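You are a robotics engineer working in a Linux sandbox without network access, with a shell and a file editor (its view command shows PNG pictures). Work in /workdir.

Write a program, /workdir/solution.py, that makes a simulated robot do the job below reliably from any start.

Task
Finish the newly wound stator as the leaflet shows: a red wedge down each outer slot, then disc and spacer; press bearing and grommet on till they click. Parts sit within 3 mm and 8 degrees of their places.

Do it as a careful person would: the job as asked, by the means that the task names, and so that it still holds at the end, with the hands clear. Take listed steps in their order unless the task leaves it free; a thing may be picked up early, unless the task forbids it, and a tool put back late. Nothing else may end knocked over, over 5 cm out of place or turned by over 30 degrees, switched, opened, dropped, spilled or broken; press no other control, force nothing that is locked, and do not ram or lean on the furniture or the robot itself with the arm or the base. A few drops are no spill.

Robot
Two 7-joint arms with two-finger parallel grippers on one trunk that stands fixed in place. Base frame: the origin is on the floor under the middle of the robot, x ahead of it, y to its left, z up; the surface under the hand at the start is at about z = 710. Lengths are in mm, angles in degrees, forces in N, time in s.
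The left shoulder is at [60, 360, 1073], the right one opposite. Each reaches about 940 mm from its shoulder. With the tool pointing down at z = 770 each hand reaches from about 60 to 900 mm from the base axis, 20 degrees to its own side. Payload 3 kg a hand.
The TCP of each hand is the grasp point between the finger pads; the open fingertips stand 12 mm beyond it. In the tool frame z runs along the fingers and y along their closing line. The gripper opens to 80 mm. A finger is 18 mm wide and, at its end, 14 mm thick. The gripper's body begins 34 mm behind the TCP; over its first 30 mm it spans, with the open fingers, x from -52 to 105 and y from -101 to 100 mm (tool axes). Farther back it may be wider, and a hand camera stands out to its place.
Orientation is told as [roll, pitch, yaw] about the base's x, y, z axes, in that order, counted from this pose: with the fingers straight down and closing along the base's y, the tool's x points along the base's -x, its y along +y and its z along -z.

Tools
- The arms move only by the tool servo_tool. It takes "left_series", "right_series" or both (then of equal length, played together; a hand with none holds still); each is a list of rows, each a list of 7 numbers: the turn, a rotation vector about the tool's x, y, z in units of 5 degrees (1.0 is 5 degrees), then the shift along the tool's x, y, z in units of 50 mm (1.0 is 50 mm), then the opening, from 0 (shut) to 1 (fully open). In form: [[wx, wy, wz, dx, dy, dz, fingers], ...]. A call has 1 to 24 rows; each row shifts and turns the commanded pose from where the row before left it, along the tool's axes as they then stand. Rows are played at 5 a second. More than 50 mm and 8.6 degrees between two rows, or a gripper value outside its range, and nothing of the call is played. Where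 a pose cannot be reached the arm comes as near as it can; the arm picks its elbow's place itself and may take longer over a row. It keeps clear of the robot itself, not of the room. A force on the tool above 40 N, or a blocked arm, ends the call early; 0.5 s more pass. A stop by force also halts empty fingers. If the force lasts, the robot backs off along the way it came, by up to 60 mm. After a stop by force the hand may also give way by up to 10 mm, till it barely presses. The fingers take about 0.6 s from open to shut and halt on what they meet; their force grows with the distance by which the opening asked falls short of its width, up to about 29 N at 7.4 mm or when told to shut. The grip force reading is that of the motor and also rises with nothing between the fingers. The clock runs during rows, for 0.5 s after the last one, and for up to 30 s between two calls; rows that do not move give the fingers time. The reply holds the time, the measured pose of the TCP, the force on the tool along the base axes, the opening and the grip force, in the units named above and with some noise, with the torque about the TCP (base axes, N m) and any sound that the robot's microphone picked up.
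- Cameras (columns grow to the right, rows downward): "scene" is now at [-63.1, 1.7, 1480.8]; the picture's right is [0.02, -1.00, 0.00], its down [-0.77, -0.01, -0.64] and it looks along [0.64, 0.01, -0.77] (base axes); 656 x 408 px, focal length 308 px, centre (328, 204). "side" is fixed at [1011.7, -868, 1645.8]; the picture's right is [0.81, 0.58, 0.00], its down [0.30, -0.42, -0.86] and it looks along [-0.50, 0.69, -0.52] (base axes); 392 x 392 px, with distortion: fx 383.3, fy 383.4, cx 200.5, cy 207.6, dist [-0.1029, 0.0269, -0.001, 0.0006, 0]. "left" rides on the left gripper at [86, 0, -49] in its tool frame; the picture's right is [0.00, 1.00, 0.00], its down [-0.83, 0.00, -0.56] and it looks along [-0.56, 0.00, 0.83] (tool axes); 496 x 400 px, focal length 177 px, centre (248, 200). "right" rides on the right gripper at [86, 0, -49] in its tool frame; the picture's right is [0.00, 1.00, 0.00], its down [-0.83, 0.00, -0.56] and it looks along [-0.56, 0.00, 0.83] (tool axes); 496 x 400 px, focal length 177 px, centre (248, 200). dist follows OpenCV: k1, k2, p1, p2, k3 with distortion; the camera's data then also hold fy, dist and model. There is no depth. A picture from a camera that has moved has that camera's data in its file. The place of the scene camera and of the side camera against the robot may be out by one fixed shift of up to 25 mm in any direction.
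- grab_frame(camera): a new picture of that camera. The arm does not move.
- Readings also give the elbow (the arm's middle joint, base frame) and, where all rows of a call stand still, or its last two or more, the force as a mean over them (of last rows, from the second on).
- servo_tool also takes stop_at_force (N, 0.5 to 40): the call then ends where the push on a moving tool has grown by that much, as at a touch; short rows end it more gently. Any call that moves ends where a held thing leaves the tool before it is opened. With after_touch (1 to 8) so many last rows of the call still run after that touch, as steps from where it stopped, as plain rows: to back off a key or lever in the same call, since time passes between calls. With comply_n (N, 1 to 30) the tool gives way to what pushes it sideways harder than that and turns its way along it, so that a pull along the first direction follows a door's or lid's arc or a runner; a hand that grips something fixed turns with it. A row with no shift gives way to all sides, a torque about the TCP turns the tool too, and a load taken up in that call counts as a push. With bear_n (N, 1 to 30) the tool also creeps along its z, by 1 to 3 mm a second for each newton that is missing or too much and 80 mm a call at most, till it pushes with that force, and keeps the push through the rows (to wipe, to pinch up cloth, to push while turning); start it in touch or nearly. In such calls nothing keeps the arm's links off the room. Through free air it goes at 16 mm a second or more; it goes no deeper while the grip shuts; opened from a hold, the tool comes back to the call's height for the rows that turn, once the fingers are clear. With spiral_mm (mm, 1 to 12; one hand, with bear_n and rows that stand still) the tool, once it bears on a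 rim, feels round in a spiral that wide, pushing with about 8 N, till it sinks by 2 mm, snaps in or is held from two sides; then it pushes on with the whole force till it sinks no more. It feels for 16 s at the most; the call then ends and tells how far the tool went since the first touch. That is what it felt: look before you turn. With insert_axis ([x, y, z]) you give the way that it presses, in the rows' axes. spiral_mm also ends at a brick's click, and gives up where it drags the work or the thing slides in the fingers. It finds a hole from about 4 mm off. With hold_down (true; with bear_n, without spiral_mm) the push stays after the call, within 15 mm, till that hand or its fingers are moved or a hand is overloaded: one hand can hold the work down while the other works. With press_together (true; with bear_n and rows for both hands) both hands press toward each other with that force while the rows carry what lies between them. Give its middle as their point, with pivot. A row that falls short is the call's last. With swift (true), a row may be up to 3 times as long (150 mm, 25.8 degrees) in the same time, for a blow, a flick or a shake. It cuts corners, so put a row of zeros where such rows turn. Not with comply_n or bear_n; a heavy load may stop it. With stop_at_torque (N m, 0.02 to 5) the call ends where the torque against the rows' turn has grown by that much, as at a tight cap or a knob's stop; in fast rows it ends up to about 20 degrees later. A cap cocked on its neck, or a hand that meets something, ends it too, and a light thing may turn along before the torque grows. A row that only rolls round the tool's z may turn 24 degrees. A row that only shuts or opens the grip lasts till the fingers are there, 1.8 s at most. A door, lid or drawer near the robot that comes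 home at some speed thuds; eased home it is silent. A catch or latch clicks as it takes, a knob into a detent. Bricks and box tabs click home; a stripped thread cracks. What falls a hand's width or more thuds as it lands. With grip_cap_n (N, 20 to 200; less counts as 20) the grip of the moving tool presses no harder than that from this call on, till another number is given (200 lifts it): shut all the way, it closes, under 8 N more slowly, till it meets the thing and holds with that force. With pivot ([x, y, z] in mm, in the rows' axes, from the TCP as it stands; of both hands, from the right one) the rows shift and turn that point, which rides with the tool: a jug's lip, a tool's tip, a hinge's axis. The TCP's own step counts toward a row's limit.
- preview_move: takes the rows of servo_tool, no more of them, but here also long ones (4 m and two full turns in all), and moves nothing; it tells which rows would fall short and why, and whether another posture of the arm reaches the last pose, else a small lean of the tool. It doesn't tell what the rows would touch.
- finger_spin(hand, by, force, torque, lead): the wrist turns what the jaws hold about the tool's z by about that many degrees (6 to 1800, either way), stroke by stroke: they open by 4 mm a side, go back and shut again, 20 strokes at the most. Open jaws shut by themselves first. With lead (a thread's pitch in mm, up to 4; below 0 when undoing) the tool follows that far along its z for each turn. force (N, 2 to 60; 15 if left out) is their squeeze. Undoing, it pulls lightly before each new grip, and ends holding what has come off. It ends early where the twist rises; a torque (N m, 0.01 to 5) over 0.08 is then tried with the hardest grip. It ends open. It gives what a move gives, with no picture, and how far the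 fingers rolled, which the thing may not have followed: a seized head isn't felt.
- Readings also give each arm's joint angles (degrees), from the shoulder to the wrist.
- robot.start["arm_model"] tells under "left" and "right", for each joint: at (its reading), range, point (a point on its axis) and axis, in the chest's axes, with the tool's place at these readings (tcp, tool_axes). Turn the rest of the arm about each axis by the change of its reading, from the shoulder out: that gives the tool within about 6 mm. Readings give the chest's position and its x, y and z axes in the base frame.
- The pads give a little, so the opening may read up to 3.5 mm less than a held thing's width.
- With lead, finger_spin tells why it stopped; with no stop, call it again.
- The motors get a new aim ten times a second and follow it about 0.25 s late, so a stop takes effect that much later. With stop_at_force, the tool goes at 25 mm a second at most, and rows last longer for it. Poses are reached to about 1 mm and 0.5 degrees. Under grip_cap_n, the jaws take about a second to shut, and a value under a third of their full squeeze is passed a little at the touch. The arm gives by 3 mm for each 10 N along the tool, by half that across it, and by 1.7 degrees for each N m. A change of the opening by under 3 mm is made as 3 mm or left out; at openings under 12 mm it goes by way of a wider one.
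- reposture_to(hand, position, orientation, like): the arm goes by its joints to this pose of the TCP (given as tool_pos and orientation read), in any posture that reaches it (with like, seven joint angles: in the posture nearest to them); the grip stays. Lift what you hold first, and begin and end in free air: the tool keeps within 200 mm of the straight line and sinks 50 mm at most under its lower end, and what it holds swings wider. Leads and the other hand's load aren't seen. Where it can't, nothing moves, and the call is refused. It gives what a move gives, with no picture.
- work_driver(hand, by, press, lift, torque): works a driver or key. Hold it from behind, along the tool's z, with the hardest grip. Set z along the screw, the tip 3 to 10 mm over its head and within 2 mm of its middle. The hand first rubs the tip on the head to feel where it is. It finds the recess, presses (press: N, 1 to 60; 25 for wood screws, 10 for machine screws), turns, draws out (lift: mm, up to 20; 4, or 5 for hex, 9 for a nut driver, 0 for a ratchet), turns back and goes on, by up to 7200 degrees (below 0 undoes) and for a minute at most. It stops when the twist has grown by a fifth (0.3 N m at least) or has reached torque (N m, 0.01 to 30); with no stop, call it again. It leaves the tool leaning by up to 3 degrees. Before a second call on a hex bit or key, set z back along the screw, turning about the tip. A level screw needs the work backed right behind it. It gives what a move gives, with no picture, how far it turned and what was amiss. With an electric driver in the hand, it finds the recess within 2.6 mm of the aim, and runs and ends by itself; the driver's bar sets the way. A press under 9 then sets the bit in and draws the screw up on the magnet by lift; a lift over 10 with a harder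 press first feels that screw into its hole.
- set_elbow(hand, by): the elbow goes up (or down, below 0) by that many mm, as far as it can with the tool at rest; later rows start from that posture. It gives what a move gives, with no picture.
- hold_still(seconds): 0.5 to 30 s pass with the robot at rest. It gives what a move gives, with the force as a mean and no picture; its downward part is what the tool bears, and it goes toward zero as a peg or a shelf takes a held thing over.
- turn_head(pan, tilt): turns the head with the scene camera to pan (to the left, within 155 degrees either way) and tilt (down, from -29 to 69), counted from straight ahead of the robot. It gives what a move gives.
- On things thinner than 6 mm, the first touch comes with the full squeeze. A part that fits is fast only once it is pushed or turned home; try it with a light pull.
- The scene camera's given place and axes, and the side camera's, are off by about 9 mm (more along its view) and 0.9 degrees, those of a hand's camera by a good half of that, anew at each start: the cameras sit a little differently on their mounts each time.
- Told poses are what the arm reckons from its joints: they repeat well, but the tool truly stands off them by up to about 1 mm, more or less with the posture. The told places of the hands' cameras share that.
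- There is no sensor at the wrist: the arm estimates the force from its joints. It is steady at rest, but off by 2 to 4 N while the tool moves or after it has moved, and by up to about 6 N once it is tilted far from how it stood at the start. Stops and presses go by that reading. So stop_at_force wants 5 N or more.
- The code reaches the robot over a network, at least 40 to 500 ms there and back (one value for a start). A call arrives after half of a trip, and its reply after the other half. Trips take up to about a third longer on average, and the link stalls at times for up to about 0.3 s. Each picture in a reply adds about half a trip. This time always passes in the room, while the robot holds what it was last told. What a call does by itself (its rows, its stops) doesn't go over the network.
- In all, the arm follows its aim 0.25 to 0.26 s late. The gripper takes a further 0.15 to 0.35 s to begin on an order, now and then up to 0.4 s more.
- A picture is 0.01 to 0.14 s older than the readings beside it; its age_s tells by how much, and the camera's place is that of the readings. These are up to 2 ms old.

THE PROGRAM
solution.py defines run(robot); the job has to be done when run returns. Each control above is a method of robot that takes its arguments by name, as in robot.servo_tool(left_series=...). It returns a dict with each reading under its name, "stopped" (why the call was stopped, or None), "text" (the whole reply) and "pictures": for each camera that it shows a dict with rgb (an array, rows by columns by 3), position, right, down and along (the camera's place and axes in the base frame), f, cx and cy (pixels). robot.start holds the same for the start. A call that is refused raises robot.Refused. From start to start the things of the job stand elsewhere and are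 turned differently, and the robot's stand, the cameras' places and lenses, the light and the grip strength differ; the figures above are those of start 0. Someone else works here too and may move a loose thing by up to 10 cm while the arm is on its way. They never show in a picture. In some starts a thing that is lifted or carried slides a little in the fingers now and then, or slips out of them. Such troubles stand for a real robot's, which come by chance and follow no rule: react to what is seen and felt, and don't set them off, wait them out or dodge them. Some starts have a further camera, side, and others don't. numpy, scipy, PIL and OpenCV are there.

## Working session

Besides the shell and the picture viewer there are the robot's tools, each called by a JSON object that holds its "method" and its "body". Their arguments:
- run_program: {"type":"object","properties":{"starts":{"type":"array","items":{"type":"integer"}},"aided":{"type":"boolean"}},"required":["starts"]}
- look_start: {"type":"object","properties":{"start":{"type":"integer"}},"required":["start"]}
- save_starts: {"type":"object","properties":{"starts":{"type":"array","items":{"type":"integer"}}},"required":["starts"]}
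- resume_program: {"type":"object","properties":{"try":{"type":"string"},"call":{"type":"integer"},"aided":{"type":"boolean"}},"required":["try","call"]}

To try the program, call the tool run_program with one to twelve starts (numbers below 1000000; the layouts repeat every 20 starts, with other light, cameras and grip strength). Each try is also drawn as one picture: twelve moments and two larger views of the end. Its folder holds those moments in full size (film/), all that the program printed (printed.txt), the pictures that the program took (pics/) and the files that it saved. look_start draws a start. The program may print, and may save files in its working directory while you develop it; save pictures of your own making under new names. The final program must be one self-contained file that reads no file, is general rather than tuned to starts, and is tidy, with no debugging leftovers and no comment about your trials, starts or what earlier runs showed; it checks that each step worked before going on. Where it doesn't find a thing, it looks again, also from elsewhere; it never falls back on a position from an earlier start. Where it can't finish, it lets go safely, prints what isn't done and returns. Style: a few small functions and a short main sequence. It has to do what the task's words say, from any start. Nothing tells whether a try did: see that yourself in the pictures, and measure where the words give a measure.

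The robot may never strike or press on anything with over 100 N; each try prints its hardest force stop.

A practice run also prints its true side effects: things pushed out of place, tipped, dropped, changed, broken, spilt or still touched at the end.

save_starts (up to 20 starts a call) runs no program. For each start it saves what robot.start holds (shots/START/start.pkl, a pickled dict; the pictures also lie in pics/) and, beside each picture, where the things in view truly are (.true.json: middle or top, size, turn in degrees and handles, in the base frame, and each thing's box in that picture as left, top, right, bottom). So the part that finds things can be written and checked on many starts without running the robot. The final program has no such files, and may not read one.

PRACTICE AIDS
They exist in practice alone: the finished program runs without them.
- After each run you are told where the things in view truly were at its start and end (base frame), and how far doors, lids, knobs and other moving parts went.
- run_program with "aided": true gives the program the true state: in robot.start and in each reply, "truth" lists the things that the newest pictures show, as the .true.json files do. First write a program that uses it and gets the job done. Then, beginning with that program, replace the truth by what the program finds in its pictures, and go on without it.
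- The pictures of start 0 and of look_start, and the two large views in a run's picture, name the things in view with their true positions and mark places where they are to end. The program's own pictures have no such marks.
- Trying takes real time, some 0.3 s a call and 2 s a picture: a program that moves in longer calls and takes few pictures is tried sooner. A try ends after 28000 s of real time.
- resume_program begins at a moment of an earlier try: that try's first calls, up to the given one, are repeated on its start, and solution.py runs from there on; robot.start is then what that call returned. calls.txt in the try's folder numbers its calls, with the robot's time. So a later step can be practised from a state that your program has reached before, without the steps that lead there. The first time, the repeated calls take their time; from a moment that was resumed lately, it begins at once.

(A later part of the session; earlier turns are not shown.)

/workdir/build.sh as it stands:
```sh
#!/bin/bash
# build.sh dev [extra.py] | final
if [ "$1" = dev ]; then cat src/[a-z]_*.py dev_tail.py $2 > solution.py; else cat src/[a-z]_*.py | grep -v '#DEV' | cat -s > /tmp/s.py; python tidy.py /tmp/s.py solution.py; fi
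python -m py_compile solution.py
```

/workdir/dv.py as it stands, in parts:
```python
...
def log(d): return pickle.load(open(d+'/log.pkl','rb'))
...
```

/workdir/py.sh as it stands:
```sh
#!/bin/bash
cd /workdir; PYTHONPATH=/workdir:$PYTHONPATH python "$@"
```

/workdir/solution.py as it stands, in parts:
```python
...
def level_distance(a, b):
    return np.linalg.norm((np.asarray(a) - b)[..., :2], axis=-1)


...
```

```bash
cd /workdir && ./build.sh final; awk '/survey bearing/{f=1} f' runs/040_start165/notes.txt | cut -c1-170 | head -24; cat > t40.py <<'E'
from dv import *
import sys
L=log('runs/'+sys.argv[1]); last={}
for l in L:
    for t in l['truth'] or []:
        if 'board' in t['name'] or 'block' in t['name']:
            k=(tuple(t['centre']),t['yaw'])
            if last.get(t['name'])!=k: print(l['n'],l['cam'],t['name'][:18],k,end=' | '); last[t['name']]=k
E
./py.sh t40.py 040_start165
```

```text
unused ['_', '__init__', 'run']
undefined []
long [] lines 1185
 survey bearing 0.83[  43. -112.  723.] 0.00[  27. -388.  727.] -0.11[ -54. -200.  734.] -0.12[ -52. -172.  731.]
 inspect bearing #371/91 [557.5 -10.8 723.4] true-seen [ 0.5 -0.2 -0.4] tilt 0 score 0.78 [ 0.2 -0.3 10. ] [0.4, 15.3, -25.1]
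 down [0.9 0.3 1.6] room 3 settle 1 settle 2
 grip 33.8 [ 2.2 -0.   9.7]
 laid [371.7 -50.  712.6]
 inspect bearing #387/94 [370.6 -50.2 716.8] true-seen [ 0.4  0.2 -1.8] tilt 0 score 0.78 [ 0. -0. 10.] [-0.2, -0.1, -0.1]
 down [0.5 0.5 0. ] room 38 settle 0
 grip 33.8 [ 0.5 -0.   7.5]
 held [-0.   0.1 -1.4] #393/95 [514.8 101.5 858.6] true-seen [ 0.2 -0.5 -1.6] tilt 0 score 0.57 [-0.9 -0.1 57. ] 33.8 [515.1  99.7 768.1   0.    0.    0.7] face 80
 lowered #399/96 [515.   99.7 806.4] true-seen [ 0.   0.3 -1.4] tilt 0 [ -0.2   0.1 800.9] 33.8 settle 3
 felt 0 18.5 [  0.    0.2 801. ]
  bear 14 [0.3 0.6 1.2] [-3.9, -3.3, 13.5]
#408 ['heard: snap']
  bear 20 [0.1 0.5 0.5] [-6.4, -5.0, 19.9]
 survey grommet 0.65[  47. -262.  724.] 0.01[105. -96. 735.] 0.00[  81. -135.  713.] 0.00[ -52. -181.  734.]
 inspect grommet #420/101 [ 563.  -162.8  725.5] true-seen [ 0.  -0.2 -0.5] tilt 0 score 0.81 [-0.5 -0.1 10. ] [-0.4, 0.1, 0.0]
 down [ 0.2 -0.   0.4] room 52 settle 0 settle 0
 grip 13.4 [-0.   0.   9.4]
 held [ 1.5  0.1 -1.4] #426/102 [514.3 100.2 860.5] true-seen [-1.3 -0.2 -0.5] tilt 1 score -0.00 [ -2.6 -13.9  55.2] 13.4 [515.7  99.6 768.    0.    0.    0.6] face 79
 lowered #432/103 [515.6 100.3 836.2] true-seen [-0.6 -0.3 -0.2] tilt 0 [ -0.    0.7 828.7] 21.8 settle 3
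 felt 0 0 [ -0.3   0.7 843.5]
  bear 14 [-0.   0.8  0.8] [-3.5, -3.1, 13.1]
#441 ['heard: snap']
  bear 20 [-0.3  0.9  0. ] [-5.1, -6.6, 19.2]
10 right wedging block ((515.0, 100.0, 730.0), -90.0) | 12 right wedge and bearing  ((515.0, -100.0, 720.0), -90.0) | 12 right wedge and disc boa ((510.0, 303.0, 720.0), -87.0) | 85 left wedge and bearing  ((515.0, -99.0, 720.0), -90.0) | 198 right wedge and bearing  ((515.0, -100.0, 720.0), -90.0) | 257 left wedge and disc boa ((510.0, 304.0, 720.0), -88.0) | 
```

```bash
cd /workdir && cmp solution.py final_v3.py && echo same; cat > t41.py <<'E'
from dv import *
import re,os
n=0
for d in sorted(glob.glob('runs/01[3-9]_*')+glob.glob('runs/02[0-8]_*')+glob.glob('runs/03[02]_*')+glob.glob('runs/040_*')):
    if not os.path.exists(d+'/log.pkl'): continue
    L=log(d); last={}; n+=1
    for l in L:
        for t in l['truth'] or []:
            if 'red wedge' in t['name']: continue
            c=np.array(t['centre']); o=last.get(t['name'])
            big=any(w in t['name'] for w in ('board','block','stator'))
            if o is not None and level_distance(c,o)>8 and c[2]<(900 if big else 740) and (big or (o[2]<740 and c[0]>L[-1]['stator'][0]-120)): print(d[5:],l['n'],t['name'],o,c)
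            last[t['name']]=c
print(n)
F=[]
for f in glob.glob('runs/02[5-8]_*/notes.txt')+glob.glob('runs/03[02]_*/notes.txt'):
    for l in open(f):
        m=re.findall(r'face (\d+)',l)
        if m: F.append((l.split()[0],[int(x) for x in m],f[5:17]))
for k in sorted({f[0] for f in F}):
    c=np.array([f[1][-1] for f in F if f[0]==k]); print(k,len(c),np.sort(c)[:12])
E
./py.sh t41.py
```

```text
same
019_start1 234 stator leaflet [706. 152. 844.] [719. 149. 844.]
019_start1 256 stator leaflet [719. 149. 844.] [730. 146. 844.]
019_start4 153 black grommet [ 546. -121.  725.] [570. -83. 722.]
019_start4 236 stator leaflet [706.  52. 844.] [738.  64. 844.]
026_start32 364 orange sealed bearing [ 617. -230.  723.] [ 626. -314.  723.]
028_start110 466 orange sealed bearing [ 547. -137.  723.] [520. -79. 723.]
028_start110 468 orange sealed bearing [520. -79. 723.] [511. -60. 723.]
032_start155 409 black grommet [ 517. -306.  725.] [ 501. -364.  725.]
032_start155 419 black grommet [ 501. -364.  725.] [ 498. -375.  725.]
040_start165 369 black grommet [518. -99. 725.] [ 559. -161.  725.]
85
carried 221 [78 82 86 87 87 88 88 88 88 91 91 91]
held 139 [65 65 65 66 67 67 69 69 70 71 71 71]
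seat 74 [67 68 69 70 70 70 70 70 70 71 71 71]
slid 483 [84 87 88 89 89 89 91 91 91 91 91 92]
slot 32 [79 81 85 85 87 88 89 89 92 92 93 93]
slots 80 [132 133 137 138 139 140 140 141 142 142 143 143]
```

```bash
cd /workdir && cmp solution.py final_v3.py && echo same && wc -l solution.py && python -m py_compile solution.py && echo compiled && grep -nE "open\(|pickle|truth|imwrite|\.save\(|DEV|start [0-9]+" solution.py | head; ls; ls -d */0{39,40}* 2>/dev/null
```

```text
same
1185 solution.py
compiled
__pycache__
build.sh
cal13.pkl
dev_tail.py
devlib.py
dv.py
ed.py
exp
final_v1.py
final_v2.py
final_v3.py
fit0.py
fit1.py
geo.py
ik.py
lastpics.py
mk.sh
mkres.py
mont.py
nt.sh
pics
plot.py
py.sh
runs
shots
sm.sh
solution.py
src
src_v1
start0
summ.py
t1.py
t10.py
t11.py
t12.py
t13.py
t14.py
t15.py
t16.py
t2.py
t20.py
t21.py
t22.py
t23.py
t24.py
t25.py
t26.py
t27.py
t3.py
t30.py
t31.py
t32.py
t33.py
t34.py
t35.py
t36.py
t37.py
t38.py
t39.py
t4.py
t40.py
t41.py
t5.py
t6.py
t7.py
t8.py
t9.py
tidy.py
v1.py
v2.py
wn.sh
runs/039_start162
runs/039_start163
runs/039_start164
runs/039_start165
runs/039_start166
runs/039_start167
runs/039_start168
runs/039_start169
runs/039_start175
runs/039_start179
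runs/039_start195
runs/039_start199
runs/040_start165
```

```bash
cd /workdir && tail -n 70 solution.py; for d in $(ls -d */039_* 039_* 2>/dev/null); do echo "== $d"; tail -n 4 $d/printed.txt; done
```

```text
        for force in (14, 20, 25, 30) if top - 2.5 < height < top + 4 else ():
            if not hand.clicked:
                hand.stay(10, bear_n=force)
                hand.stay(2, bear_n=6)
        hand.move(at_height(hand.pos, 870), stride=10)
        if hand.clicked or height < top - 2.5:
            return hand.clicked
        if height > top + 4:
            recentre(hand, part, 0 if attempt % 2 else -90 * hand.sign, height - 7)
    raise Unfinished(f"the {part.name} did not click")


def fit_ring_on(hand, bench, part):
    hand.clicked = hand.other.clicked = False
    guesses = []
    for _ in range(7):
        try:
            hand, held = fetch(hand, bench, part, guesses)
            if not thread_ring(hand, part, held):
                guesses = [(hand, lay_down(hand, bench, held, hand.sign))]
                continue
        except Slipped:
            pass   # it may have fallen onto the shaft
        if (seat_loose_ring if part in (DISC, SPACER) else press_ring)(hand, part):
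            return
    raise Unfinished(f"the {part.name} did not stay on the shaft")


# ---------------------------------------------------------------- the job

def get_ready(left, right):
    """Find the stator, calibrate both hand cameras on it and find the racks."""
    right.park()
    bench = Bench(find_stator(right))
    for hand in (right, left):
        calibrate(hand, bench.middle)
        bench.middle = at_height(hand.stator, 0)
        survey_rack(hand, bench, hand.sign)
    return bench


def withdraw(hand):
    """Set down on the table whatever the hand still holds, and move it clear."""
    try:
        if hand.opening == 0 and hand.width > 0.5 and hand.stator is not None:
            hand.travel(at_height(hand.stator[:3] + [-140, 180 * hand.sign, 0], TABLE + 60), tool_axes())
            hand.feel_down(TABLE)
            hand.grip(min(hand.width + 24, 80))
        hand.park()
    except (Unfinished, Slipped, hand.robot.Refused) as problem:
        print(f"The {hand.side} hand could not withdraw: {problem}")


def run(robot):
    left, right = Hand(robot, "left"), Hand(robot, "right")
    left.other, right.other = right, left
    rings = ((left, DISC), (left, SPACER), (right, BEARING), (right, GROMMET))
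    to_do = ["wedges"] + [part.name for _, part in rings]
    try:
        bench = get_ready(left, right)
        fit_wedges(left, bench)
        to_do.remove("wedges")
        for hand, part in rings:
            fit_ring_on(hand, bench, part)
            to_do.remove(part.name)
        print("The stator is finished.")
    except (Unfinished, Slipped, robot.Refused) as problem:
        print(f"Stopped: {problem}. Not done: {', '.join(to_do)}.")
    for hand in (right, left):
        withdraw(hand)
== runs/039_start162
The stator is finished.
== runs/039_start163
The stator is finished.
== runs/039_start164
The stator is finished.
== runs/039_start165
Stopped: the bearing was not found, or could not be picked up. Not done: bearing, grommet.
== runs/039_start166
The stator is finished.
== runs/039_start167
The stator is finished.
== runs/039_start168
The stator is finished.
== runs/039_start169
The stator is finished.
== runs/039_start175
The stator is finished.
== runs/039_start179
The stator is finished.
== runs/039_start195
The stator is finished.
== runs/039_start199
The stator is finished.
```

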